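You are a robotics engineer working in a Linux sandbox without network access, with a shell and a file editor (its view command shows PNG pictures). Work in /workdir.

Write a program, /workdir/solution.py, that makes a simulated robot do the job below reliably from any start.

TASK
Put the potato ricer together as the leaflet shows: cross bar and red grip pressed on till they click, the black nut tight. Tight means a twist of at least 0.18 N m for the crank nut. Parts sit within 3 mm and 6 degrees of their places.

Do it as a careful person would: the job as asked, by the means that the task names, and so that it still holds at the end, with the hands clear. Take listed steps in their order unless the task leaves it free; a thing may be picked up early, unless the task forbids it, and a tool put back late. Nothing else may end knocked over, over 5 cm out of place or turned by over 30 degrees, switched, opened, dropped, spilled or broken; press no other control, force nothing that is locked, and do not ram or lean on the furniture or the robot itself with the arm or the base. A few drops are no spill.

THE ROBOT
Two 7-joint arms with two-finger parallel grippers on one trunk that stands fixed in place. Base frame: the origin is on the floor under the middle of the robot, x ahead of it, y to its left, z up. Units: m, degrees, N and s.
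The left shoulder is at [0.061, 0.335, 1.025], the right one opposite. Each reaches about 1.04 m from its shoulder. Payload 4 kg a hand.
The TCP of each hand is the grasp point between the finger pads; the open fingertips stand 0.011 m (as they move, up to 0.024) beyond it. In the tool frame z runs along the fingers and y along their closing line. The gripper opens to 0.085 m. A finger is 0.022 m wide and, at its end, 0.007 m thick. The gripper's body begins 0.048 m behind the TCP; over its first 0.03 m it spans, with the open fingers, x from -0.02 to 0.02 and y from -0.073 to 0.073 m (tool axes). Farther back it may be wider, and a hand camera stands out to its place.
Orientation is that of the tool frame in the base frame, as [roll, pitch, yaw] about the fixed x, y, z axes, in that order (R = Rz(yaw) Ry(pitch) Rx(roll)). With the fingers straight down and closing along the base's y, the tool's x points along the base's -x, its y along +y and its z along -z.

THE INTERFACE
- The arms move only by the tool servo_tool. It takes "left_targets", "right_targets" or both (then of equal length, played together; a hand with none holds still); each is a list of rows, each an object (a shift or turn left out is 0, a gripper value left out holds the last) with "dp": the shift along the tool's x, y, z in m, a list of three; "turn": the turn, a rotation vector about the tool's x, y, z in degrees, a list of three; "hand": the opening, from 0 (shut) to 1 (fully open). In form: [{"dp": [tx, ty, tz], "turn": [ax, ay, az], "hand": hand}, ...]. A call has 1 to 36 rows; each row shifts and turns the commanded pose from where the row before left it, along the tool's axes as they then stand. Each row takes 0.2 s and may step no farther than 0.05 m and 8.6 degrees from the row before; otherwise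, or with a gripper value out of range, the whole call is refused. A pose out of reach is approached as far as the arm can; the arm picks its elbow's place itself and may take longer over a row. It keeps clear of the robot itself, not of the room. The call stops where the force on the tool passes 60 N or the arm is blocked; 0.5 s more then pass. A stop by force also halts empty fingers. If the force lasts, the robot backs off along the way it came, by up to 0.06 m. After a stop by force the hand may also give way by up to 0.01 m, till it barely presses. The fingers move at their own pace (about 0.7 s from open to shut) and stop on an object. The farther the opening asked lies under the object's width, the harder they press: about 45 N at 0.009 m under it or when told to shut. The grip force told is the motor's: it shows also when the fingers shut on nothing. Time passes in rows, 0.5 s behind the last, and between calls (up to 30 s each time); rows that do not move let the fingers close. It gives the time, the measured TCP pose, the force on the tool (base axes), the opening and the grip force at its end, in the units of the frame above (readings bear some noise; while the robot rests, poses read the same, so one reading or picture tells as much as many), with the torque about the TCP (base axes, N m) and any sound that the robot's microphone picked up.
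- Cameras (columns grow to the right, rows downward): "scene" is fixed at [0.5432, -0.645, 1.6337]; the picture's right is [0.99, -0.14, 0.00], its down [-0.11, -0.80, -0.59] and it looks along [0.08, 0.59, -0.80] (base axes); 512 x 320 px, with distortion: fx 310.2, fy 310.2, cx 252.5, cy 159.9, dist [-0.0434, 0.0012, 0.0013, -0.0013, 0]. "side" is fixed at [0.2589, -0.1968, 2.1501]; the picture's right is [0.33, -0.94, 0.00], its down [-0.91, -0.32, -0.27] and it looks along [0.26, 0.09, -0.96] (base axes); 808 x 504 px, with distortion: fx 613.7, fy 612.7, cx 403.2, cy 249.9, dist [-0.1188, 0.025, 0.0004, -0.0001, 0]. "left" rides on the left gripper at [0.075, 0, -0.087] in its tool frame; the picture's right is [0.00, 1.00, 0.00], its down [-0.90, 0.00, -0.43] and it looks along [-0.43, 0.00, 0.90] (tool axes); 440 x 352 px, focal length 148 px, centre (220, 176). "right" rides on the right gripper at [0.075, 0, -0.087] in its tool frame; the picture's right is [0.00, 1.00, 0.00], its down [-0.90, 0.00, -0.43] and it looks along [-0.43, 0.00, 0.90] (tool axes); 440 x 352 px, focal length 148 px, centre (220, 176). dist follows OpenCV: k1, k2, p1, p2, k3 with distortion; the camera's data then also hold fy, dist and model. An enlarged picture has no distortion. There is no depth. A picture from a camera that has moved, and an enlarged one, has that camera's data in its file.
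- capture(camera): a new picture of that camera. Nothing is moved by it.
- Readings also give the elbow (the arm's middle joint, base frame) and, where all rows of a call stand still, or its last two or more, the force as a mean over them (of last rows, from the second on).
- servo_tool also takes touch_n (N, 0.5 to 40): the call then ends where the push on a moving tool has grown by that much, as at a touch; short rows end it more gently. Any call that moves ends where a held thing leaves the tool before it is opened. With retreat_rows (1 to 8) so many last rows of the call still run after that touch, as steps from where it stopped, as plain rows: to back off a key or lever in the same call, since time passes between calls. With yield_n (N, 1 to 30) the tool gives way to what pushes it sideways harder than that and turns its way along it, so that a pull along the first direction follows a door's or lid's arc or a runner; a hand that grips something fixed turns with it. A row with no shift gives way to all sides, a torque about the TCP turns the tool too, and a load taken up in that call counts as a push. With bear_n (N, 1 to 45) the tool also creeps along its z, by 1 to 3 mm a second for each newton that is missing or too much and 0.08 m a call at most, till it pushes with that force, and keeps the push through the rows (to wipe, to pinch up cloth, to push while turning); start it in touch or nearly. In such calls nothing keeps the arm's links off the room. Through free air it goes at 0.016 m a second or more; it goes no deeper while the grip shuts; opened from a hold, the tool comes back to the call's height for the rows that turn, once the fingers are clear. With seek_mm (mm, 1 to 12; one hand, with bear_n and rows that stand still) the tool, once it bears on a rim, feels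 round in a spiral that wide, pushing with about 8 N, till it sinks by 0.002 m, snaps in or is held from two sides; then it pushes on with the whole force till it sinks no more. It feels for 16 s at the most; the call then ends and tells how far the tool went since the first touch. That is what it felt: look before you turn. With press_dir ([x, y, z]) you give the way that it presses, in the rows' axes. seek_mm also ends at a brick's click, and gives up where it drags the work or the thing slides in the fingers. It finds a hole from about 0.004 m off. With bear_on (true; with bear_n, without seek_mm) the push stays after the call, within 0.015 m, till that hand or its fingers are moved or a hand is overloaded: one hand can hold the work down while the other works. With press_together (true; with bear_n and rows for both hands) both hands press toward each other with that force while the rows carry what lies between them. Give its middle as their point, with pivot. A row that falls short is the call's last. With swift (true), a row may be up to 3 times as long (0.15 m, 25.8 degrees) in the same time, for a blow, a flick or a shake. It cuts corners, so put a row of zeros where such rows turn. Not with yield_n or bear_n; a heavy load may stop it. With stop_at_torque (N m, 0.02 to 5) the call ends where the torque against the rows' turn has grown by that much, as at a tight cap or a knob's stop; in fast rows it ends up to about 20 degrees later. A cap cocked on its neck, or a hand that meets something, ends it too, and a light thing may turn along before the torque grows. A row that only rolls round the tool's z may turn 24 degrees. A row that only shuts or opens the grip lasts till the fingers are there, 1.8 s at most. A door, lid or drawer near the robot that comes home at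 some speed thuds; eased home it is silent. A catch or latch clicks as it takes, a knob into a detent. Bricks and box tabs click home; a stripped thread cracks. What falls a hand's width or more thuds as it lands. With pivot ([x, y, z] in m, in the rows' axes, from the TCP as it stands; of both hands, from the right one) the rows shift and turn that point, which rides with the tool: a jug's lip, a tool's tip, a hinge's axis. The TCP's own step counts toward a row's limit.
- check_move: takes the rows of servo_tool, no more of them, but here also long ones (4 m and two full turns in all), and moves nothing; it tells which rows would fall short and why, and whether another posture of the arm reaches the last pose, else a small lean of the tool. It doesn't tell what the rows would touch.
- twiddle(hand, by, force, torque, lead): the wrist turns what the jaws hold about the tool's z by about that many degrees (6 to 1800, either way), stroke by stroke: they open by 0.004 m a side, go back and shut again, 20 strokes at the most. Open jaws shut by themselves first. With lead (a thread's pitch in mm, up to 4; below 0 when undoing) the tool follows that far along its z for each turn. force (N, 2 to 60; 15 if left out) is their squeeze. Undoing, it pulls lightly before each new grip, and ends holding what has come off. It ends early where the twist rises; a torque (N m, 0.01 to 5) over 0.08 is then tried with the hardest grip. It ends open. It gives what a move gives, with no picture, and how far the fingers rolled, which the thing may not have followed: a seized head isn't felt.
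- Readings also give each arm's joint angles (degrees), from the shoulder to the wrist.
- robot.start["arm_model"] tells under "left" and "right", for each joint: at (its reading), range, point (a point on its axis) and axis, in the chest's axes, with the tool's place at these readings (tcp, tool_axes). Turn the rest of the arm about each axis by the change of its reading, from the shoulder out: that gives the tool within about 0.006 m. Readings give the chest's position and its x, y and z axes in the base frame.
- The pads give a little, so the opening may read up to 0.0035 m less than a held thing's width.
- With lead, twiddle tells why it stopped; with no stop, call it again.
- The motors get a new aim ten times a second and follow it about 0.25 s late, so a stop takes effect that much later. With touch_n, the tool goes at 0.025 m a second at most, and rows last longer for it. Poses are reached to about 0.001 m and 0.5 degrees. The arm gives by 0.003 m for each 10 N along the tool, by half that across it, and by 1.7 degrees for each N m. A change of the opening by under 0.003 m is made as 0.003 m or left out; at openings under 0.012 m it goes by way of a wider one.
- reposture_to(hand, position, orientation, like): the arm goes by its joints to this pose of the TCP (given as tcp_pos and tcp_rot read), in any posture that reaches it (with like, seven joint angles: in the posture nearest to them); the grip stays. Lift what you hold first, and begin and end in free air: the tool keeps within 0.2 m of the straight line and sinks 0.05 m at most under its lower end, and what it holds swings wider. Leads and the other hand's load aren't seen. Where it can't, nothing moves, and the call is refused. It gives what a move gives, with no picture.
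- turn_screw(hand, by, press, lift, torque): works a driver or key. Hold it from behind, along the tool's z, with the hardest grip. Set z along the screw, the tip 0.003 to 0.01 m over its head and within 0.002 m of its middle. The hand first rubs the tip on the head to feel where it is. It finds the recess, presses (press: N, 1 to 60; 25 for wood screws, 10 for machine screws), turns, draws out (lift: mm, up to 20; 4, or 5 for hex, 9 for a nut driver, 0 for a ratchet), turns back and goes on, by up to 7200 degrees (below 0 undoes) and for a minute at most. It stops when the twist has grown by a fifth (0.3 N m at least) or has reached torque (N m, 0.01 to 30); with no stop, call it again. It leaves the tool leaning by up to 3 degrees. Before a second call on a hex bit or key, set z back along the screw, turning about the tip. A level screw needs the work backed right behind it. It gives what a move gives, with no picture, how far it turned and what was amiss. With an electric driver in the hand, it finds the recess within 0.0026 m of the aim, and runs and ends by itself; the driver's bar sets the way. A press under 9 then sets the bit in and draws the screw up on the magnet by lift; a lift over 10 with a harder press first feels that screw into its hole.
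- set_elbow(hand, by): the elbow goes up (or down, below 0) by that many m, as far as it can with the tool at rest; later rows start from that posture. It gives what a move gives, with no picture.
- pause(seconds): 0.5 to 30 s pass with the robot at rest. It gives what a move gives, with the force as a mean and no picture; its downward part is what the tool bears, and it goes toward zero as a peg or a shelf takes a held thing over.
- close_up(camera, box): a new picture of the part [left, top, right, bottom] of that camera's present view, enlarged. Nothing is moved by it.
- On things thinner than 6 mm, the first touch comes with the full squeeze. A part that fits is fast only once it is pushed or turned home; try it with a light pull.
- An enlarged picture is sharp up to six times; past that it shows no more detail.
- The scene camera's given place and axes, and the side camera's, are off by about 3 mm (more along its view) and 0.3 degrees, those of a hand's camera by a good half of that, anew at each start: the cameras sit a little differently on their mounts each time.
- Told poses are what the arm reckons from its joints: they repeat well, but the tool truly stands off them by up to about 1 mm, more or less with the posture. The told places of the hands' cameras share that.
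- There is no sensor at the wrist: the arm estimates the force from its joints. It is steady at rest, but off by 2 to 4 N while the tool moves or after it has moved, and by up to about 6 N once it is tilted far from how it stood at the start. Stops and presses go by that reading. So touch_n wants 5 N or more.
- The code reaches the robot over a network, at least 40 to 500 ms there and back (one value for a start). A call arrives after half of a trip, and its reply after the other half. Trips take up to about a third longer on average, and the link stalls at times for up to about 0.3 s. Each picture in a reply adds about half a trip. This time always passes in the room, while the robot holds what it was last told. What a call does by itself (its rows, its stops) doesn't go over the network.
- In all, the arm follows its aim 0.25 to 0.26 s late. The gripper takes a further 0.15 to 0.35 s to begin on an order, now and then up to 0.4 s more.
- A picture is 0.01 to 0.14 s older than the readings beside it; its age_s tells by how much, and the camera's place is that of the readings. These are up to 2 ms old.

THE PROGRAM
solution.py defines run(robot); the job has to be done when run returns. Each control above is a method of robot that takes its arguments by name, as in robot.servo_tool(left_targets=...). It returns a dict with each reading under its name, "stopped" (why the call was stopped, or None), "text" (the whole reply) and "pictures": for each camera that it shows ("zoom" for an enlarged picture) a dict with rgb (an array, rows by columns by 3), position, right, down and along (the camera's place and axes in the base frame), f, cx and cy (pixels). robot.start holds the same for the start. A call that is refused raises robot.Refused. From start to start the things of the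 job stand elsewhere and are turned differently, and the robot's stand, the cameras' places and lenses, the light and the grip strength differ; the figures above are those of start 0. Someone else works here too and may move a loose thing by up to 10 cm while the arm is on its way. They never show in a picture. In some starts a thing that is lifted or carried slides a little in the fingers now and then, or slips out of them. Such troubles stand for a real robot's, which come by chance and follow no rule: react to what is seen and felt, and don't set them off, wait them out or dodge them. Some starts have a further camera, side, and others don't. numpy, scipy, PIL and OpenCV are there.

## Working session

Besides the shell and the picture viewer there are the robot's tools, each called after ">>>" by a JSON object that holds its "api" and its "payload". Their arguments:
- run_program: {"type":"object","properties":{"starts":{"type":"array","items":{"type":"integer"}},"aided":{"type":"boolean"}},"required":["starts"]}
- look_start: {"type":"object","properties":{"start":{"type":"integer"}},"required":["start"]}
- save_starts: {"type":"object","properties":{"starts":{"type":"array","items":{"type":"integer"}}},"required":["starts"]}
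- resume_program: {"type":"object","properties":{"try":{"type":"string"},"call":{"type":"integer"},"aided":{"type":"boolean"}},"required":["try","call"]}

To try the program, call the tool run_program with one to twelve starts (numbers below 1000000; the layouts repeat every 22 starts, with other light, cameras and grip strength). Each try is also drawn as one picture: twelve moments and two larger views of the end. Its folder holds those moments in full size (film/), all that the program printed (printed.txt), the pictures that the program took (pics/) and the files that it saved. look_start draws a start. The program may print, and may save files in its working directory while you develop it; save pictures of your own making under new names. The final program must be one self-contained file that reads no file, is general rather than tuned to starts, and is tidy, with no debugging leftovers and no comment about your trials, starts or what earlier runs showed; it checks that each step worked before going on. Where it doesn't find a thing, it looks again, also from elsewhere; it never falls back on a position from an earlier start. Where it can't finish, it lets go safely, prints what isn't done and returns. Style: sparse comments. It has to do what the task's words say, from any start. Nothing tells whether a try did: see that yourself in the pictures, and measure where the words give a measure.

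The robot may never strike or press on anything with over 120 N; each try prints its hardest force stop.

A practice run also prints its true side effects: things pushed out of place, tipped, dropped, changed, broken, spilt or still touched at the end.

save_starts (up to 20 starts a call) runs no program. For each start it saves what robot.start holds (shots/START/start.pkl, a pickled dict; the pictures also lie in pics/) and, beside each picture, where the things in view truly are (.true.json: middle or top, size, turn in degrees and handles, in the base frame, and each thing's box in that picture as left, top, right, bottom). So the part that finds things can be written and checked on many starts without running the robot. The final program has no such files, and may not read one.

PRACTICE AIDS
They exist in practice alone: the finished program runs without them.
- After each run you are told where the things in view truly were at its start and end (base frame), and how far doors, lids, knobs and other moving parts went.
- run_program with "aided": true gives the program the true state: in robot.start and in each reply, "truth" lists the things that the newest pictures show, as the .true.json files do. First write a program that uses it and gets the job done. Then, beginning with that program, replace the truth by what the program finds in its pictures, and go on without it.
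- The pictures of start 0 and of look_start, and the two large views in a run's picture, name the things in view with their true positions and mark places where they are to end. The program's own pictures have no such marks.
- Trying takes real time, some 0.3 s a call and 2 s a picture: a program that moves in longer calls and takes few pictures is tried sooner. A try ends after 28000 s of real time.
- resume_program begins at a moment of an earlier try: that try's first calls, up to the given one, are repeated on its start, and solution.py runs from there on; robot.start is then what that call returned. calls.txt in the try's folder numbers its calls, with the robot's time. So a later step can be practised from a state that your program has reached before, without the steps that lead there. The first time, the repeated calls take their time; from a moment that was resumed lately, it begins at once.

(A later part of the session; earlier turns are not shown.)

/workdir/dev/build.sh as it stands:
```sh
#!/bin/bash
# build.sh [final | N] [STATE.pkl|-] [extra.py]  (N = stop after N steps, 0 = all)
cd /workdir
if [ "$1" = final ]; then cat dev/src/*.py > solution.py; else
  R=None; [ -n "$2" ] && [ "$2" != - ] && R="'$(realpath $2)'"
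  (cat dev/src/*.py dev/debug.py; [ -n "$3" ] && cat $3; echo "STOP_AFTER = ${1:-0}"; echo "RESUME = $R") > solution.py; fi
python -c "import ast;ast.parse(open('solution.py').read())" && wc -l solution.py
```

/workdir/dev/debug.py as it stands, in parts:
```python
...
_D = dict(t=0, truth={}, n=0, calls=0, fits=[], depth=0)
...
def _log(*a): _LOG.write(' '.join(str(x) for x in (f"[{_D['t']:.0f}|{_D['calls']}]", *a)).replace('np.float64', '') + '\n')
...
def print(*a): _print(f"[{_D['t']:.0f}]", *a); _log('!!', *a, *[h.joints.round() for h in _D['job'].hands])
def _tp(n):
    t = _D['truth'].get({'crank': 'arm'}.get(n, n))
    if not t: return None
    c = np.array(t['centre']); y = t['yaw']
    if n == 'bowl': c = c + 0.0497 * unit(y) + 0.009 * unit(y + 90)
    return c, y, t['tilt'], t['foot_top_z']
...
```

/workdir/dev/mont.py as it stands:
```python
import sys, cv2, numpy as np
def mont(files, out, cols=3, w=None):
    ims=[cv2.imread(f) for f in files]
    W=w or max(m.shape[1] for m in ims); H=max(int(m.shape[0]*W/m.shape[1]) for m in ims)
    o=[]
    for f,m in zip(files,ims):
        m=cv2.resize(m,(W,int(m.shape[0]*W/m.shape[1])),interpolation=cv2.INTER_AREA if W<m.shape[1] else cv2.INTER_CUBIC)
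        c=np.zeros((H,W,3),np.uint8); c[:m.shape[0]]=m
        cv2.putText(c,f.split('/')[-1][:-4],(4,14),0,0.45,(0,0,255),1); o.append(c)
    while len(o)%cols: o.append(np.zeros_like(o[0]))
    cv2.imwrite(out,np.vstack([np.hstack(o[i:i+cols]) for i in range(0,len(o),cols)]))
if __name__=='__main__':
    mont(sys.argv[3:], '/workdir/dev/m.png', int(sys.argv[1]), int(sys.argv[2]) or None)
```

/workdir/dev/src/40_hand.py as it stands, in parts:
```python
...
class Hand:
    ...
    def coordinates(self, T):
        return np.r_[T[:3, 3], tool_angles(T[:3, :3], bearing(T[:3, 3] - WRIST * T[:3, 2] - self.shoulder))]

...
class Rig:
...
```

```bash
cd /workdir; cut -c1-230 runs/037_start55/log.txt | head -90
```

```text
[6|4] calib left 0.57 [ 73.9  -0.2 -84.9]
[6|5] calib right 0.61 [ 73.5   1.1 -85.2]
[11|6] STEP 0 disc
[11|10] survey 4 {'bowl': ([0.714, 0.014], 0, 0), 'disc': ([0.669, -0.183], -1, 0), 'paddle': ([0.828, -0.223], 152, 0), 'bar': ([0.624, 0.295], 103, 0), 'crank': ([0.786, 0.173], 140, 0), 'grip': ([0.796, 0.373], 0, 83), 'nut': (
[11|11]   ident right disc [(0.54), (0.53)] 0.54 seen 1.00 err [0.2 0.8 0.5] yaw 6.3 tilt 0.0/0 z [0.74, 0.763]
[11|11] plan disc right cost 0.8 FINAL [ 0.667 -0.185  0.771] [15. 20.  0.] -> [0.714 0.014 0.77 ] [16. 20.  0.] slide [0. 0.]
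[22|14]   ident right disc [(0.49), (0.08)] 0.49 seen 0.88 err [-0.4  0.5  0.5] yaw 6.0 tilt 0.0/0 z [0.74, 0.763]
[22|15]   inspect disc 0.43 seen 0.49 err [-0.3  0.1  0.5] yaw 6.0 tilt 0.0/0 z [0.74, 0.763]
[22|15] plan disc right cost 0.8 FINAL [ 0.626 -0.147  0.771] [15. 20.  0.] -> [0.714 0.014 0.77 ] [30. 20.  0.] slide [0. 0.]
[25|18]   ident right disc [(0.52), (0.51)] 0.52 seen 0.97 err [-0.8  0.1  0.5] yaw 6.0 tilt 0.0/0 z [0.74, 0.763]
[25|19]   inspect disc 0.4 seen 0.45 err [-0.9  0.2  0.5] yaw 6.0 tilt 0.0/0 z [0.74, 0.763]
[32|24]   held disc 0.49 gain 0.03 gap 0.0141 d [-0.1 -0.2  0.8] rot -0.7 | nominal err [-0.7  0.7 -0.5] yaw 6.0 tilt 0.0/0 z [0.74, 0.763]
[38|27]   bowl moved 1.4 score 0.61 err [-1.8  0.4] yaw -0.4 tilt 0.0/0 z [0.74, 0.844]
[38|27]   sight bowl 0.61 seen 0.64 d [-1.4  0.2] err [-1.8  0.4] yaw -0.4 tilt 0.0/0 z [0.74, 0.844]
[38|28]   held disc 0.52 gain 0.01 gap 0.0141 d [-0.2 -0.1  0.6] rot -0.2 | nominal err [-1.6  1.   0.8] yaw 6.0 tilt 0.3/0 z [0.856, 0.88]
[44|30]    aligned [-0.06 -0.21 -0.4 ] 0.28deg
[46|31]    feel True f [ 0.1 -0.4  0.3] h 0.1
[46|32]   held disc 0.52 gain 0.00 gap 0.0141 d [-0.4 -0.2  0.8] rot -0.4 | nominal err [-1.1  0.4 -0.4] yaw 6.0 tilt 0.2/0 z [0.77, 0.793]
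[48|33]    bear 8 {} f [-1.5 -1.3  7.8] h 0.1
[53|37] STEP 1 paddle
[58|43] truth {'paddle': ([0.828, -0.224, 0.794], -28.0, 0), 'spring': ([0.735, -0.367, 0.76], -121.0, 0), 'arm': ([0.759, 0.195, 0.754], 137.0, 0), 'bar': ([0.624, 0.294, 0.752], -77.0, 0), 'nut': ([0.59, -0.33, 0.749], -12.0, 0)
[58|43] survey 4 {'bowl': ([0.714, 0.014], 0, 0), 'paddle': ([0.828, -0.223], 151, 0), 'bar': ([0.624, 0.294], 103, 0), 'crank': ([0.786, 0.173], 140, 0), 'grip': ([0.795, 0.373], 0, 83), 'nut': ([0.591, -0.33], 0, 0), 'spring': (
[58|44]   ident right paddle [(0.44), (0.44), (0.12), (0.07)] 0.44 seen 1.00 err [-0.2  1.   0.5] yaw -179.7 tilt 0.0/0 z [0.74, 0.849]
[58|44] plan paddle right cost 0.7 FINAL [ 0.826 -0.224  0.812] [15. 20.  0.] -> [0.714 0.014 0.773] [17. 20.  0.] slide [0. 0.]
[70|48]   ident right paddle [(0.51), (0.51), (0.14), (0.12)] 0.51 seen 1.00 err [0.1 1.2 0.5] yaw -179.7 tilt 0.0/0 z [0.74, 0.849]
[70|49]   inspect paddle 0.43 seen 0.91 err [0.4 1.1 0.5] yaw -179.7 tilt 0.0/0 z [0.74, 0.849]
[83|56]   held paddle 0.49 gain 0.07 gap 0.0099 d [ 0.1 -0.4 -1.5] rot -0.5 | nominal err [0.3 0.5 0.5] yaw -179.7 tilt 0.0/0 z [0.74, 0.849]
[92|61] !! Trying again: the right hand fell short of its pose. [ -4.   4.  -1. 100.  -2.  54.   4.] [ 26.  44. -16.  66.  22.  53. -31.]
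[99|66]   held paddle 0.30 gain 0.17 gap 0.0099 d [-0.3 -0.2  5.3] rot 1.5 | nominal err [-4.4  0.1 11.4] yaw -177.1 tilt 0.5/1 z [0.745, 0.854]
[104|69]    feel True f [-0.5 -1.   0.7] h -26.9
[109|76] truth {'paddle': ([0.621, -0.18, 0.794], -28.0, 0), 'spring': ([0.735, -0.367, 0.76], -121.0, 0), 'arm': ([0.759, 0.195, 0.754], 137.0, 0), 'bar': ([0.624, 0.294, 0.752], -77.0, 0), 'nut': ([0.59, -0.33, 0.749], -12.0, 0)
[109|76] survey 4 {'bowl': ([0.675, 0.129], -21, 0), 'paddle': ([0.62, -0.18], 152, 0), 'bar': ([0.624, 0.294], 103, 0), 'crank': ([0.785, 0.172], 138, 0), 'grip': ([0.796, 0.373], 0, 83), 'nut': ([0.59, -0.329], 0, 0), 'spring': 
[109|77]   ident right paddle [(0.52), (0.52), (0.16), (0.16)] 0.52 seen 1.00 err [-0.7 -0.4  0.5] yaw 180.0 tilt 0.0/0 z [0.74, 0.849]
[109|77] plan paddle left cost 0.5 FINAL [ 0.619 -0.179  0.812] [-30.  20.   0.] -> [0.675 0.129 0.773] [-21.  20.   0.] slide [0. 0.]
[124|82]   ident left paddle [(0.54), (0.54), (0.13), (0.08)] 0.54 seen 0.99 err [-0.   0.5  0.5] yaw 179.8 tilt 0.0/0 z [0.74, 0.849]
[124|83]   inspect paddle 0.44 seen 0.94 err [0.  0.4 0.5] yaw 179.7 tilt 0.0/0 z [0.74, 0.849]
[136|88]   held paddle 0.43 gain 0.05 gap 0.0099 d [-0.8  0.2 -0.3] rot -0.2 | nominal err [-0.2  1.   0.5] yaw 179.7 tilt 0.0/0 z [0.74, 0.849]
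[143|91]   bowl moved 1.8 score 0.35 err [-2.1  0.3] yaw -0.5 tilt 0.0/0 z [0.74, 0.844]
[143|92]   sight disc 0.26 seen 0.69 d [1.4 0.4] err [-1.1  0.4  0.5] yaw 6.9 tilt 0.0/0 z [0.77, 0.793]
[143|93]   held paddle 0.40 gain 0.00 gap 0.0099 d [-0.8  0.3 -0.7] rot -0.4 | nominal err [-0.5  0.4 -0.1] yaw 179.7 tilt 0.2/0 z [0.858, 0.967]
[150|97]    aligned [ 0.27  0.75 -0.3 ] 0.48deg
[153|98]    feel True f [-1.2  0.7 -1.9] h 0.2
[153|99]   held paddle 0.45 gain 0.00 gap 0.0099 d [-1.2  0.2 -0.1] rot -0.4 | nominal err [-0.3  0.6  0.7] yaw 179.3 tilt 0.5/0 z [0.773, 0.882]
[156|100]    bear 8 {} f [-3.4  0.6  8. ] h 0.1
[161|104] STEP 2 spring
[168|111] truth {'spring': ([0.735, -0.367, 0.76], -121.0, 0), 'arm': ([0.759, 0.195, 0.754], 137.0, 0), 'bar': ([0.624, 0.294, 0.752], -77.0, 0), 'nut': ([0.59, -0.33, 0.749], -12.0, 0), 'grip': ([0.777, 0.373, 0.753], -172.0, 85
[168|111] survey 4 {'bowl': ([0.674, 0.129], -22, 0), 'bar': ([0.624, 0.295], 103, 0), 'crank': ([0.784, 0.173], 138, 0), 'grip': ([0.794, 0.374], 3, 83), 'nut': ([0.591, -0.33], 0, 0), 'spring': ([0.735, -0.366], 0, 0)}
[168|112]   ident right spring [(0.4), (0.4), (0.25), (0.24)] 0.40 seen 1.00 err [-0.4  1.2 -0.5] yaw 121.0 tilt 0.0/0 z [0.74, 0.781]
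[168|112] plan spring right cost 1.1 FINAL [ 0.73  -0.366  0.786] [ 0. 30.  0.] -> [0.676 0.13  0.801] [30. 30.  0.] slide [0. 0.]
[176|116]   ident right spring [(0.4), (0.39)] 0.40 seen 1.00 err [-0.8  1.3 -0.5] yaw 121.0 tilt 0.0/0 z [0.74, 0.781]
[176|117]   inspect spring 0.39 seen 1.00 err [-0.9  1.4 -0.5] yaw 121.0 tilt 0.0/0 z [0.74, 0.781]
[185|123]   held spring 0.43 gain 0.04 gap 0.0173 d [-1.4 -0.5  1.4] rot -0.7 | nominal err [-0.9  0.6 -1.5] yaw 121.0 tilt 0.0/0 z [0.74, 0.781]
[192|126]   bowl moved 1.0 score 0.58 err [-1.4 -0.3] yaw -0.5 tilt 0.0/0 z [0.74, 0.844]
[192|127]   sight paddle 0.25 seen 1.00 d [ 0.1 -0. ] err [-0.5  0.7  0.5] yaw 179.4 tilt 0.0/0 z [0.773, 0.882]
[192|128]   held spring 0.47 gain 0.06 gap 0.0173 d [-0.8 -0.3  0.8] rot 0.0 | nominal err [-0.6  1.  -0.5] yaw 120.0 tilt 0.3/0 z [0.895, 0.936]
[198|132]    aligned [ 0.97  0.07 -0.3 ] 0.44deg
[204|133]    feel False f [-0.6 -0.3  5.6] h 0.1
[204|134]   held spring 0.42 gain 0.02 gap 0.0173 d [-2.5 -0.5  3.1] rot -1.5 | nominal err [-0.2  1.  -0.4] yaw 120.1 tilt 0.1/1 z [0.801, 0.842]
[206|135]    bear 8 {} f [-0.7 -0.3  7.7] h 0.1
[211|139] STEP 3 bar
[216|145] truth {'arm': ([0.759, 0.195, 0.754], 137.0, 0), 'bar': ([0.624, 0.294, 0.752], -77.0, 0), 'nut': ([0.59, -0.33, 0.749], -12.0, 0), 'grip': ([0.777, 0.373, 0.753], -172.0, 85)}
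[216|145] survey 4 {'bowl': ([0.676, 0.129], -21, 0), 'bar': ([0.624, 0.292], 103, 0), 'crank': ([0.784, 0.173], 138, 0), 'grip': ([0.794, 0.373], 0, 83), 'nut': ([0.591, -0.33], -1, 0)}
[216|146]   ident left bar [(0.56), (0.55)] 0.56 seen 1.00 err [-0.2  0.2  0. ] yaw 179.6 tilt 0.0/0 z [0.74, 0.764]
[216|146] plan bar left cost 1.3 FINAL [0.624 0.295 0.77 ] [-77.  10.   0.] -> [0.676 0.13  0.834] [-21.  10.   0.] slide [-0.01  0.04]
[224|149]   ident left bar [(0.64), (0.64)] 0.64 seen 0.97 err [-0.6  0.5  0. ] yaw 179.5 tilt 0.0/0 z [0.74, 0.764]
[224|150]   inspect bar 0.58 seen 0.58 err [-0.7  0.5  0. ] yaw 179.6 tilt 0.0/0 z [0.74, 0.764]
[234|156]   held bar 0.59 gain 0.07 gap 0.0221 d [-1.4 -0.2  1.9] rot 0.9 | nominal err [-0.7  0.5  0. ] yaw 179.6 tilt 0.0/0 z [0.74, 0.764]
[239|158]    feel False f [-1.2 -0.3  0.7] h -92.1
[244|161]   bowl moved 0.8 score 0.49 err [-0.9  0. ] yaw -0.3 tilt 0.0/0 z [0.74, 0.844]
[244|162]   sight paddle 0.22 seen 1.00 d [-0.7  0.1] err [-1.1  0.7  0.5] yaw -180.0 tilt 0.0/0 z [0.773, 0.882]
[244|163]   held bar 0.49 gain 0.02 gap 0.0221 d [-1.5 -0.1  1.3] rot -0.8 | nominal err [0.4 0.3 0.9] yaw 179.7 tilt 0.4/0 z [0.883, 0.907]
[251|167]    aligned [-0.57 -0.27  0.5 ] 0.36deg
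[254|168]    feel False f [0.2 0.  5.5] h 0.2
[254|169]   held bar 0.52 gain 0.01 gap 0.0221 d [-1.5 -0.2  1.4] rot -0.7 | nominal err [-0.7  0.2  0.2] yaw 179.7 tilt 0.2/1 z [0.833, 0.86]
[256|170]    * heard: snap
[256|170]    bear 18 {} f [-5.4  2.  17. ] h -1.2
[263|175] STEP 4 None
[263|175] STEP 5 crank
[268|181] truth {'arm': ([0.759, 0.195, 0.754], 137.0, 0), 'nut': ([0.59, -0.33, 0.749], -12.0, 0), 'grip': ([0.777, 0.373, 0.753], -172.0, 85)}
[268|181] survey 4 {'bowl': ([0.675, 0.128], -21, 0), 'crank': ([0.784, 0.173], 138, 0), 'grip': ([0.795, 0.373], 0, 83), 'nut': ([0.59, -0.33], 0, 0)}
[268|182]   ident left crank [(0.36), (0.36), (0.27), (0.27)] 0.36 seen 1.00 err [-0.5  0.7  0. ] yaw 0.9 tilt 0.0/0 z [0.74, 0.768]
[268|182] plan crank left cost 10.0 stage [0.729 0.228 0.774] [-75.  40.   0.] -> [0.655 0.32  0.74 ] [-33.  40.   0.] slide [0.02 0.01]
[280|186]   ident left crank [(0.31), (0.3), (0.23), (0.23)] 0.30 seen 1.00 err [-1.   0.8  0. ] yaw 0.3 tilt 0.0/0 z [0.74, 0.768]
[280|187]   inspect crank 0.31 seen 0.72 err [-0.3 -0.3  0. ] yaw -0.8 tilt 0.0/0 z [0.74, 0.768]
[290|193]   held crank 0.25 gain 0.05 gap 0.008 d [-1.  -0.2  1.1] rot -3.1 | nominal err [-0.7 -0.4  0. ] yaw -1.8 tilt 0.0/0 z [0.74, 0.768]
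[294|195]    feel False f [-2.   0.7 -1.4] h -117.2
[298|198]   held crank 0.29 gain 0.01 gap 0.008 d [-1.5 -0.   1.9] rot -2.7 | nominal err [-0.7  0.   0.1] yaw -2.0 tilt 0.3/0 z [0.76, 0.788]
[302|200]    feel True f [-0.9  1.4 -1.6] h -118.6
[304|202] plan crank left cost 0.1 FINAL [0.654 0.32  0.768] [ 0. 10.  0.] -> [0.675 0.129 0.859] [-18.  10.   0.] slide [0. 0.]
[307|205]   ident left crank [(0.38), (0.38), (0.23), (0.22)] 0.38 seen 1.00 err [-1.7  0.4  0. ] yaw -0.5 tilt 0.0/0 z [0.74, 0.768]
```

View /workdir/runs/037_start55/film.png

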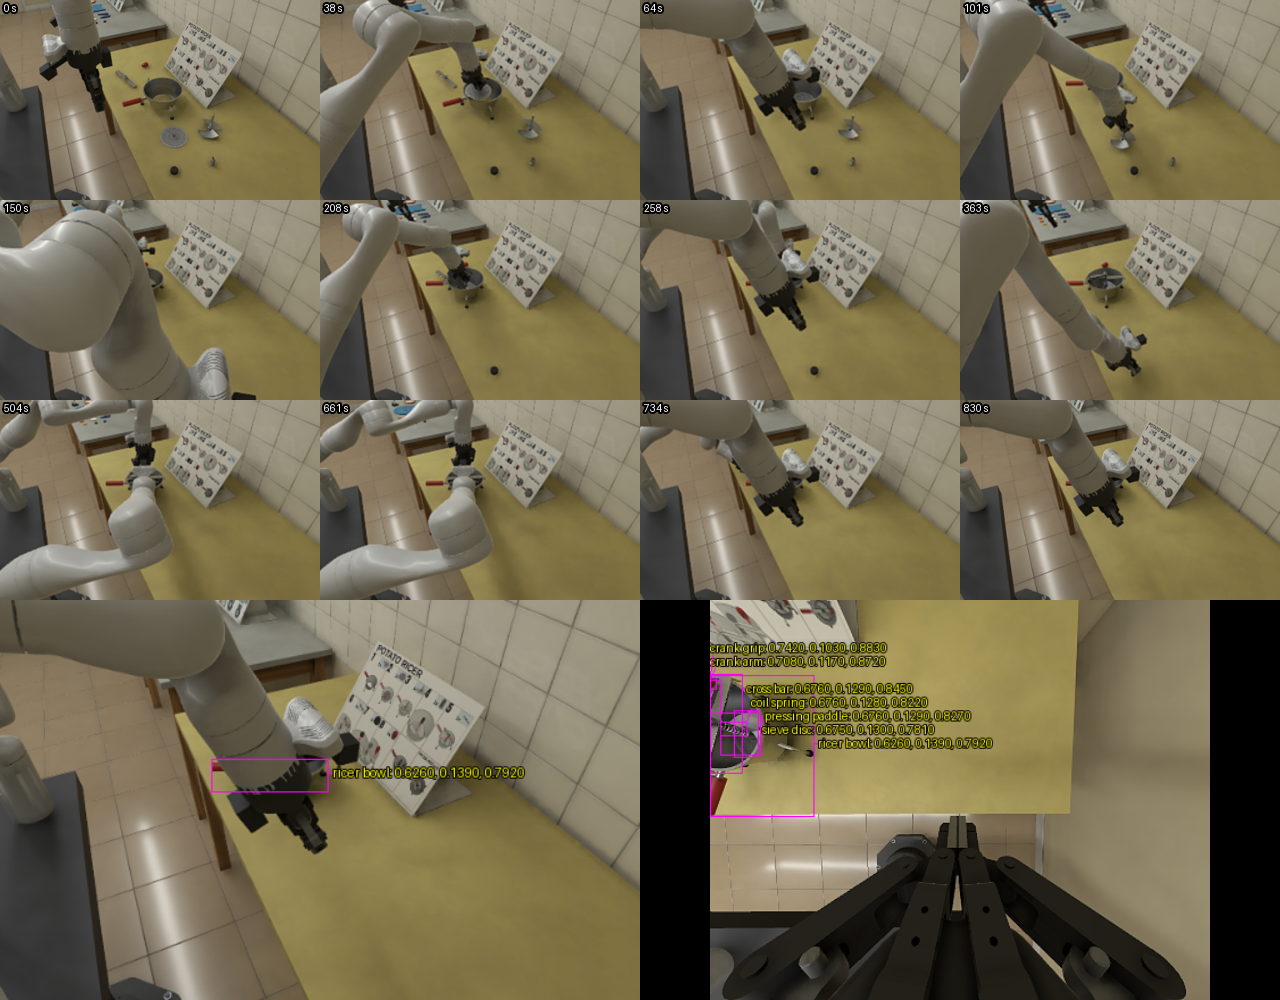

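```bash
cd /workdir; sed -n 44,70p runs/037_start55/calls.txt | cut -c1-420; ls runs/037_start55 | grep -v dbg
```

```text
44 63.7 s close_up
45 64.7 s check_move
46 68.0 s servo_tool
47 69.9 s servo_tool
48 70.4 s close_up
49 71.4 s close_up
50 73.1 s servo_tool
51 74.2 s servo_tool
52 79.3 s servo_tool
53 80.3 s servo_tool
54 81.4 s servo_tool
55 83.0 s servo_tool
56 83.4 s close_up
57 84.8 s servo_tool
58 89.2 s servo_tool
59 90.2 s servo_tool
60 91.2 s servo_tool
61 92.3 s servo_tool
62 95.7 s servo_tool
63 96.8 s servo_tool
64 97.9 s servo_tool
65 99.2 s servo_tool
66 99.5 s close_up
67 100.9 s servo_tool
68 102.0 s servo_tool
69 103.5 s servo_tool
70 104.9 s servo_tool
calls.txt
film
film.png
log.txt
pics
printed.txt
solution.py
state_0_6.pkl
state_10_487.pkl
state_11_501.pkl
state_1_37.pkl
state_2_104.pkl
state_3_139.pkl
state_4_175.pkl
state_5_175.pkl
state_6_230.pkl
state_7_280.pkl
state_8_416.pkl
state_9_420.pkl
```

```bash
cd /workdir; cat > dev/x2.py <<'E'
def experiment(job):
    f = Hand.follow
    def g(s, poses, *a, **k):
        if s.held: _log('   follow from', s.aim.round(3), 'via', [s.coordinates(T).round(3).tolist() for T in poses])
        r = f(s, poses, *a, **k)
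        if s.held: _log('     at', s.coordinates(s.tool).round(3), s.joints.round(), s.force.round(1), _D['text'][:300].replace('\n', ' | '), 'bowl', _tp('bowl')[:2])
        return r
    Hand.follow = g
    r = Rig.read
    def rr(s, reply): _D['text'] = reply['text']; r(s, reply)
    Rig.read = rr
    _log('shoulders', [h.shoulder for h in job.hands])
E
dev/build.sh 2 runs/037_start55/state_1_37.pkl dev/x2.py
```

```text
1951 solution.py
```

>>> {"api": "resume_program", "payload": {"try": "037_start55", "call": 37, "aided": true}}

```text
start 55: the program ran to its end; ended at 172 s after 76 calls; force stops 0; side effects: none; picture: runs/038_start55/film.png
truly, at the start (base frame, m): ricer bowl middle [0.665, 0.005, 0.792], turned 0.0 degrees; sieve disc middle [0.669, -0.185, 0.751], turned -7.0 degrees; pressing paddle middle [0.828, -0.224, 0.794], turned -28.0 degrees; coil spring middle [0.735, -0.367, 0.76], turned -121.0 degrees; crank arm middle [0.759, 0.195, 0.754], turned 137.0 degrees; cross bar middle [0.624, 0.294, 0.752], turned -77.0 degrees; crank nut middle [0.59, -0.33, 0.749], turned -12.0 degrees; crank grip middle [0.777, 0.373, 0.753], turned -172.0 degrees
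truly, at the end (base frame, m): ricer bowl middle [0.643, 0.247, 0.792], turned -52.0 degrees; sieve disc middle [0.681, 0.212, 0.781], turned -43.0 degrees; pressing paddle middle [0.682, 0.212, 0.827], turned -11.0 degrees; coil spring middle [0.735, -0.367, 0.76], turned -121.0 degrees; crank arm middle [0.769, 0.207, 0.754], turned 133.0 degrees; cross bar middle [0.67, 0.335, 0.752], turned -58.0 degrees; crank nut middle [0.59, -0.33, 0.749], turned -12.0 degrees; crank grip middle [0.777, 0.373, 0.753], turned -172.0 degrees
[99] Trying again: the right hand fell short of its pose.
[167] The potato ricer is put together.
[171] c-p -36 n-p -1 c-b -175 n [ 0.59 -0.33] 0.74 tilt 0 clicks 0 twist 0 cpu 11
```

```bash
cd /workdir; cut -c1-520 runs/038_start55/log.txt | head -40
```

```text
[0|37] shoulders [array([0.061 , 0.335 , 1.0248]), array([ 0.061 , -0.335 ,  1.0248])]
[0|37] STEP 1 paddle
[58|43] truth {'paddle': ([0.828, -0.224, 0.794], -28.0, 0), 'spring': ([0.735, -0.367, 0.76], -121.0, 0), 'arm': ([0.759, 0.195, 0.754], 137.0, 0), 'bar': ([0.624, 0.294, 0.752], -77.0, 0), 'nut': ([0.59, -0.33, 0.749], -12.0, 0), 'grip': ([0.777, 0.373, 0.753], -172.0, 85)}
[58|43] survey 4 {'bowl': ([0.714, 0.014], 0, 0), 'paddle': ([0.828, -0.223], 152, 0), 'bar': ([0.624, 0.294], 103, 0), 'crank': ([0.786, 0.173], 140, 0), 'grip': ([0.795, 0.373], 0, 83), 'nut': ([0.59, -0.33], -1, 0), 'spring': ([0.735, -0.366], 0, 0)}
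[58|44]   ident right paddle [(0.46), (0.46), (0.11), (0.07)] 0.46 seen 1.00 err [-0.4  1.3  0.5] yaw -179.6 tilt 0.0/0 z [0.74, 0.849]
[58|44] plan paddle right cost 0.7 FINAL [ 0.826 -0.223  0.812] [15. 20.  0.] -> [0.714 0.014 0.773] [16. 20.  0.] slide [0. 0.]
[68|47]   ident right paddle [(0.5), (0.5), (0.13), (0.12)] 0.50 seen 1.00 err [-0.1  1.1  0.5] yaw -179.7 tilt 0.0/0 z [0.74, 0.849]
[68|48]   inspect paddle 0.4 seen 0.90 err [0.4 1.7 0.5] yaw -179.7 tilt 0.0/0 z [0.74, 0.849]
[82|55]   held paddle 0.48 gain 0.15 gap 0.0099 d [-0.3 -0.3 -1.8] rot -0.3 | nominal err [0.6 1.2 0.5] yaw -179.7 tilt 0.0/0 z [0.74, 0.849]
[82|55]    follow from [ 0.826 -0.223  0.812 14.945 20.     0.   ] via [[0.826, -0.223, 0.837, 14.945, 20.0, 0.0]]
[85|56]      at [ 0.827 -0.223  0.838 15.4   20.4   -0.1  ] [ -0.  63. -20.  47.  19.  52.   0.] [ 0.9 -1.1  1.5] time_s: 84.8 | left_tcp_pos: [0.5105, 0.3505, 1.0803] | left_tcp_rot: [-179.9, -22.0, -0.2] | left_wrist_force: [0.4, -1.0, -0.7] | left_ft_torque: [0.33, -0.21, -0.03] | left_finger_gap: 0.0851 | left_gripper_force: 0.1 | left_joint angles: [-4.5, 4.2, -0.9, 100.0, -1.5, 53.9, 4.4] | left_elbow: [0.09, 0.3379, 1.4 bowl (array([0.7147, 0.014 , 0.792 ]), 0.0)
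[85|56]    follow from [ 0.826 -0.223  0.837 14.945 20.     0.   ] via [[0.826, -0.223, 0.938, 14.945, 20.0, 0.0], [0.734, -0.096, 0.938, 15.88, 20.2, 0.0], [0.642, 0.03, 0.938, 16.815, 20.4, 0.0], [0.642, 0.03, 0.93, 16.815, 20.4, 0.0]]
[89|57]      at [ 0.641  0.029  0.938 17.1   20.7   -0.6  ] [ 27.  44. -16.  67.  23.  52. -31.] [ 0.3 -6.2  9.5] time_s: 89.2 | left_tcp_pos: [0.5102, 0.3506, 1.0804] | left_tcp_rot: [-179.9, -22.0, -0.1] | left_wrist_force: [0.3, -0.7, -0.5] | left_ft_torque: [0.34, -0.09, -0.08] | left_finger_gap: 0.0851 | left_gripper_force: 0.1 | left_joint angles: [-4.5, 4.2, -0.9, 100.0, -1.5, 53.9, 4.4] | left_elbow: [0.09, 0.3379, 1.4 bowl (array([0.6728, 0.1265, 0.792 ]), -20.0)
[89|57]    follow from [ 0.641  0.029  0.938 17.1   20.7   -0.6  ] via [[0.642, 0.03, 0.93, 16.815, 20.4, 0.0]]
[90|58]      at [ 0.641  0.029  0.938 16.9   20.9   -0.3  ] [ 27.  44. -16.  68.  23.  52. -31.] [-3.8 -9.  18.7] time_s: 90.2 | left_tcp_pos: [0.51, 0.3503, 1.0807] | left_tcp_rot: [-179.8, -22.0, -0.2] | left_wrist_force: [0.3, -0.3, -0.6] | left_ft_torque: [0.29, -0.05, -0.11] | left_finger_gap: 0.0851 | left_gripper_force: 0.0 | left_joint angles: [-4.5, 4.2, -0.9, 100.0, -1.5, 53.9, 4.4] | left_elbow: [0.09, 0.3379, 1.443 bowl (array([0.6728, 0.1265, 0.792 ]), -20.0)
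[90|58]    follow from [ 0.641  0.029  0.938 16.9   20.9   -0.3  ] via [[0.642, 0.03, 0.93, 16.815, 20.4, 0.0]]
[91|59]      at [ 0.642  0.031  0.938 17.    20.6   -0.4  ] [ 27.  44. -16.  67.  23.  53. -31.] [ -8.2 -11.8  27.4] time_s: 91.3 | left_tcp_pos: [0.5097, 0.3503, 1.0808] | left_tcp_rot: [-179.8, -22.0, -0.2] | left_wrist_force: [0.7, 0.0, -0.9] | left_ft_torque: [0.25, -0.03, -0.11] | left_finger_gap: 0.0851 | left_gripper_force: 0.2 | left_joint angles: [-4.5, 4.2, -0.9, 100.0, -1.5, 53.9, 4.4] | left_elbow: [0.09, 0.3379, 1.44 bowl (array([0.6728, 0.1265, 0.792 ]), -20.0)
[91|59]    follow from [ 0.642  0.031  0.938 17.    20.6   -0.4  ] via [[0.642, 0.03, 0.93, 16.815, 20.4, 0.0]]
[92|60]      at [ 0.645  0.028  0.931 16.6   20.5    0.3  ] [ 26.  44. -16.  67.  22.  52. -30.] [ -7.7 -11.7  27.7] time_s: 92.4 | left_tcp_pos: [0.5098, 0.3502, 1.0808] | left_tcp_rot: [-179.8, -22.0, -0.2] | left_wrist_force: [0.9, -0.5, -0.5] | left_ft_torque: [0.27, -0.03, -0.03] | left_finger_gap: 0.0851 | left_gripper_force: 0.1 | left_joint angles: [-4.5, 4.2, -0.9, 100.0, -1.5, 53.9, 4.4] | left_elbow: [0.09, 0.3379, 1.4 bowl (array([0.6728, 0.1265, 0.792 ]), -20.0)
[92|62]   bowl moved 120.2 score 0.06 err [-0.4 -0.3] yaw 0.0 tilt 0.0/0 z [0.74, 0.844]
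[92|62]    follow from [ 0.642  0.03   0.93  16.815 20.4    0.   ] via [[0.642, 0.03, 0.955, 16.815, 20.4, 0.0], [0.621, 0.087, 0.955, 16.815, 20.4, 0.0], [0.6, 0.143, 0.955, 16.815, 20.4, 0.0], [0.6, 0.143, 0.93, 16.815, 20.4, 0.0]]
[96|63]      at [ 0.6    0.146  0.934 16.7   20.4    0.6  ] [ 39.  50. -15.  54.  25.  60. -40.] [-7.4 -8.4 25.6] time_s: 96.2 | left_tcp_pos: [0.5098, 0.3503, 1.0808] | left_tcp_rot: [-179.8, -22.0, -0.2] | left_wrist_force: [0.5, -0.2, -0.5] | left_ft_torque: [0.28, 0.0, -0.05] | left_finger_gap: 0.0851 | left_gripper_force: 0.0 | left_joint angles: [-4.5, 4.2, -0.9, 100.0, -1.5, 53.9, 4.4] | left_elbow: [0.09, 0.3379, 1.443 bowl (array([0.6807, 0.2134, 0.792 ]), -52.0)
[96|63]    follow from [ 0.6    0.146  0.934 16.7   20.4    0.6  ] via [[0.6, 0.143, 0.93, 16.815, 20.4, 0.0]]
[97|64]      at [ 0.6    0.146  0.934 16.8   20.6    0.3  ] [ 39.  50. -15.  55.  25.  60. -40.] [-9.  -5.6 29. ] time_s: 97.2 | left_tcp_pos: [0.5098, 0.3502, 1.0808] | left_tcp_rot: [-179.8, -22.0, -0.2] | left_wrist_force: [0.5, -0.2, -0.5] | left_ft_torque: [0.28, -0.01, -0.04] | left_finger_gap: 0.0851 | left_gripper_force: 0.1 | left_joint angles: [-4.5, 4.2, -0.9, 100.0, -1.5, 53.9, 4.4] | left_elbow: [0.09, 0.3379, 1.4 bowl (array([0.6807, 0.2134, 0.792 ]), -52.0)
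[97|64]    follow from [ 0.6    0.146  0.934 16.8   20.6    0.3  ] via [[0.6, 0.143, 0.93, 16.815, 20.4, 0.0]]
[98|65]      at [ 0.6    0.146  0.934 17.    20.7    0.3  ] [ 39.  50. -15.  55.  25.  59. -40.] [-9.8 -4.4 31.9] time_s: 98.3 | left_tcp_pos: [0.5097, 0.3503, 1.0808] | left_tcp_rot: [-179.8, -22.0, -0.2] | left_wrist_force: [0.5, -0.3, -0.6] | left_ft_torque: [0.3, -0.01, -0.04] | left_finger_gap: 0.0851 | left_gripper_force: 0.0 | left_joint angles: [-4.5, 4.2, -0.9, 100.0, -1.5, 53.9, 4.4] | left_elbow: [0.09, 0.3379, 1.44 bowl (array([0.6807, 0.2134, 0.792 ]), -52.0)
[98|65]    follow from [ 0.6    0.146  0.934 17.    20.7    0.3  ] via [[0.6, 0.143, 0.93, 16.815, 20.4, 0.0]]
[99|66]      at [ 0.598  0.143  0.923 16.7   19.5    0.2  ] [ 39.  51. -15.  55.  24.  60. -40.] [-11.5  -3.1  27.3] time_s: 99.3 | left_tcp_pos: [0.5097, 0.3503, 1.0808] | left_tcp_rot: [-179.8, -22.0, -0.2] | left_wrist_force: [0.5, -0.5, -0.4] | left_ft_torque: [0.3, -0.01, -0.04] | left_finger_gap: 0.0851 | left_gripper_force: 0.1 | left_joint angles: [-4.5, 4.2, -0.9, 100.0, -1.5, 53.9, 4.4] | left_elbow: [0.09, 0.3379, 1.44 bowl (array([0.6807, 0.2134, 0.792 ]), -52.0)
[99|66] fail sight [(0.06), (0.59), (0.29), 0.0, (0.59)]
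[99|66] !! Trying again: the right hand fell short of its pose. [ -4.   4.  -1. 100.  -2.  54.   4.] [ 39.  51. -15.  55.  24.  60. -40.]
[99|66]    follow from [ 0.598  0.143  0.923 16.7   19.5    0.2  ] via [[0.598, 0.143, 0.939, 16.7, 19.5, 0.2], [0.608, 0.021, 0.939, 17.334, 19.95, 0.1], [0.618, -0.101, 0.939, 17.969, 20.4, 0.0], [0.618, -0.101, 0.832, 17.969, 20.4, 0.0]]
[103|67]      at [ 0.628 -0.108  0.823 17.5   20.2    0.3  ] [ 13.  43. -15.  93.  26.  27. -26.] [ 4.4 -3.7 18.1] time_s: 103.2 | left_tcp_pos: [0.5103, 0.3505, 1.0804] | left_tcp_rot: [-179.9, -22.0, -0.2] | left_wrist_force: [0.0, -0.1, -2.3] | left_ft_torque: [0.14, -0.15, 0.03] | left_finger_gap: 0.0851 | left_gripper_force: 0.0 | left_joint angles: [-4.5, 4.2, -0.9, 100.0, -1.5, 53.9, 4.4] | left_elbow: [0.09, 0.3379, 1.4 bowl (array([0.6807, 0.2134, 0.792 ]), -52.0)
[103|67]    follow from [ 0.628 -0.108  0.823 17.5   20.2    0.3  ] via [[0.618, -0.101, 0.832, 17.969, 20.4, 0.0]]
[104|68]      at [ 0.613 -0.101  0.823 18.1   20.    -0.5  ] [ 15.  42. -13.  95.  26.  26. -28.] [ 0.2 -0.1  6.6] time_s: 104.4 | left_tcp_pos: [0.5105, 0.3505, 1.0803] | left_tcp_rot: [-179.9, -22.0, -0.2] | left_wrist_force: [0.5, 0.1, -1.5] | left_ft_torque: [0.05, -0.04, 0.04] | left_finger_gap: 0.0851 | left_gripper_force: 0.1 | left_joint angles: [-4.5, 4.2, -0.9, 100.0, -1.5, 53.9, 4.4] | left_elbow: [0.09, 0.3379, 1.44 bowl (array([0.6807, 0.2134, 0.792 ]), -52.0)
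[104|68]    follow from [ 0.613 -0.101  0.823 18.1   20.    -0.5  ] via [[0.618, -0.101, 0.832, 17.969, 20.4, 0.0]]
[106|69]      at [ 0.616 -0.101  0.83  18.    20.3    0.   ] [ 14.  42. -14.  94.  26.  26. -27.] [ 0.7 -0.3 -2. ] time_s: 106.2 | left_tcp_pos: [0.5107, 0.3504, 1.0802] | left_tcp_rot: [-179.9, -22.0, -0.2] | left_wrist_force: [0.5, -0.1, -1.5] | left_ft_torque: [0.09, -0.04, 0.04] | left_finger_gap: 0.0851 | left_gripper_force: 0.1 | left_joint angles: [-4.5, 4.2, -0.9, 100.0, -1.5, 53.9, 4.4] | left_elbow: [0.09, 0.3379, 1.4 bowl (array([0.6807, 0.2134, 0.792 ]), -52.0)
[106|69]    follow from [ 0.616 -0.101  0.83  18.    20.3    0.   ] via [[0.618, -0.101, 0.832, 17.969, 20.4, 0.0]]
[107|70]      at [ 0.618 -0.1    0.832 17.9   20.3    0.   ] [ 14.  42. -14.  94.  26.  27. -26.] [ 1.3 -1.2 -2.4] time_s: 107.3 | left_tcp_pos: [0.5107, 0.3504, 1.0802] | left_tcp_rot: [-179.9, -22.0, -0.2] | left_wrist_force: [0.5, 0.0, -1.4] | left_ft_torque: [0.06, -0.05, 0.05] | left_finger_gap: 0.0851 | left_gripper_force: 0.0 | left_joint angles: [-4.5, 4.2, -0.9, 100.0, -1.5, 53.9, 4.4] | left_elbow: [0.09, 0.3379, 1.44 bowl (array([0.6807, 0.2134, 0.792 ]), -52.0)
[107|71]   held paddle 0.25 gain 0.05 gap 0.0096 d [-2.5 -0.1 -0.9] rot -3.7 | nominal err [ 7.2  3.3 10. ] yaw 176.9 tilt 0.1/3 z [0.746, 0.862]
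[107|71]    follow from [ 0.618 -0.101  0.832 17.969 20.4    0.   ] via [[0.618, -0.101, 0.82, 17.969, 20.4, 0.0]]
```

```bash
cd /workdir; python - <<'E'
import glob,re
for f in sorted(glob.glob('runs/02[2-9]_*/log.txt')+glob.glob('runs/03[07]_*/log.txt')):
    for l in open(f):
        m=re.search(r'held (\w+) ([\d.]+) gain (\S+) gap (\S+) d \[(.*?)\] rot (\S+) \| nominal err \[(.*?)\] yaw (\S+) tilt (\S+)/(\S+)',l)
        if m:
            e=[float(x) for x in m[7].split()]
            if max(map(abs,e))>2.6 or (m[1]!='grip' and float(m[10])>3): print(f[5:16],l.strip()[:190])
E
```

```text
023_start16 [139|99]   held spring 0.37 gain 0.01 gap 0.0164 d [ 0.7 -0.1  1.4] rot 3.5 | nominal err [-2.1 -0.4 -1.2] yaw -59.9 tilt 0.1/9 z [0.895, 0.938]
023_start16 [177|109]   held spring 0.27 gain 0.04 gap 0.0164 d [0.  0.  0.5] rot 1.9 | nominal err [-2.  -0.6 -0.8] yaw -60.3 tilt 1.2/5 z [0.801, 0.844]
024_start6/ [54|30]   held disc 0.52 gain 0.15 gap 0.0137 d [-0.5 -0.4 -0.8] rot -0.1 | nominal err [-0.6 -0.2 -2.9] yaw 77.3 tilt 0.2/0 z [0.77, 0.793]
026_start22 [159|121]   held bar 0.61 gain 0.27 gap 0.022 d [-0.3 -0.   5.1] rot -4.8 | nominal err [-0.8 -0.5  4.2] yaw -179.9 tilt 0.3/5 z [0.746, 0.787]
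027_start15 [168|122]   held bar 0.51 gain 0.07 gap 0.0221 d [-1.8  0.5  2. ] rot -1.2 | nominal err [-0.8 -0.1  2.8] yaw 0.4 tilt 0.8/0 z [0.834, 0.858]
028_start21 [108|70]   held paddle 0.34 gain 0.13 gap 0.0097 d [-1.2 -0.   5.3] rot -0.3 | nominal err [-1.  -0.7  4.9] yaw -6.1 tilt 0.3/0 z [0.853, 0.962]
028_start21 [290|215]   held nut 0.36 gain 0.25 gap 0.0296 d [-1.  -0.  -0.3] rot 0.2 | nominal err [-0.6 -0.7 -2.8] yaw 14.1 tilt 0.1/1 z [0.876, 0.895]
028_start25 [73|53]   held paddle 0.34 gain 0.08 gap 0.0096 d [-1.5 -0.2  1.9] rot 0.6 | nominal err [-0.2  0.3  3.4] yaw -1.8 tilt 0.0/0 z [0.854, 0.962]
028_start25 [245|160]   held bar 0.51 gain 0.11 gap 0.0221 d [-1.2  0.2  3.9] rot -0.7 | nominal err [-0.2  1.   4.5] yaw -179.7 tilt 0.9/0 z [0.834, 0.858]
029_start38 [95|79]   held paddle 0.32 gain 0.01 gap 0.0101 d [ 1.7 -0.4 -1.7] rot -1.7 | nominal err [-0.3 -1.4  3.5] yaw -176.5 tilt 0.1/1 z [0.772, 0.882]
029_start38 [283|239]   held crank 0.35 gain 0.06 gap 0.022 d [-3.5  0.3  5.4] rot -2.5 | nominal err [ 0.3 -1.9  2.8] yaw 0.5 tilt 0.3/5 z [0.888, 0.923]
029_start38 [323|267]   held nut 0.53 gain 0.38 gap 0.0292 d [-2.4  0.2 -0.1] rot 0.0 | nominal err [-0.4 -2.9 -1. ] yaw 134.2 tilt 0.0/0 z [0.741, 0.759]
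029_start38 [339|279]   held nut 0.39 gain 0.01 gap 0.0292 d [-2.2 -0.  -0.4] rot -2.6 | nominal err [ 0.5 -2.8 -1.5] yaw 129.6 tilt 0.6/0 z [0.876, 0.895]
029_start43 [239|183]   held crank 0.33 gain 0.06 gap 0.0218 d [-2.   0.1  4.8] rot -2.9 | nominal err [-0.3  0.9  1.9] yaw 0.3 tilt 0.2/5 z [0.887, 0.922]
029_start43 [246|188]   held crank 0.34 gain 0.06 gap 0.0218 d [-0.1  0.4  1.1] rot -0.3 | nominal err [-0.7  0.9  2.9] yaw 0.3 tilt 0.4/4 z [0.853, 0.888]
037_start28 [71|34]   held disc 0.50 gain 0.21 gap 0.0137 d [-0.9 -0.4 -0.5] rot 0.8 | nominal err [-0.8 -0.4 -3.4] yaw 77.4 tilt 0.3/0 z [0.77, 0.793]
037_start55 [99|66]   held paddle 0.30 gain 0.17 gap 0.0099 d [-0.3 -0.2  5.3] rot 1.5 | nominal err [-4.4  0.1 11.4] yaw -177.1 tilt 0.5/1 z [0.745, 0.854]
```

```bash
cd /workdir; ls runs/038_start55/dbg*jpg; python dev/mont.py 3 1320 runs/038_start55/dbg_003*.jpg runs/038_start55/dbg_004*.jpg runs/038_start55/dbg_005*.jpg runs/038_start55/dbg_006*.jpg runs/037_start55/dbg_010*.jpg runs/037_start55/dbg_011*.jpg
```

```text
runs/038_start55/dbg_001_ident_paddle.jpg
runs/038_start55/dbg_002_insp_paddle.jpg
runs/038_start55/dbg_003_held_paddle.jpg
runs/038_start55/dbg_004_bowl.jpg
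runs/038_start55/dbg_005_FAILsight.jpg
runs/038_start55/dbg_006_held_paddle.jpg
runs/038_start55/dbg_007_ident_paddle.jpg
runs/038_start55/dbg_008_insp_paddle.jpg
runs/038_start55/dbg_009_held_paddle.jpg
runs/038_start55/dbg_010_sight_paddle.jpg
runs/038_start55/dbg_011_held_paddle.jpg
runs/038_start55/dbg_012_held_paddle.jpg
```

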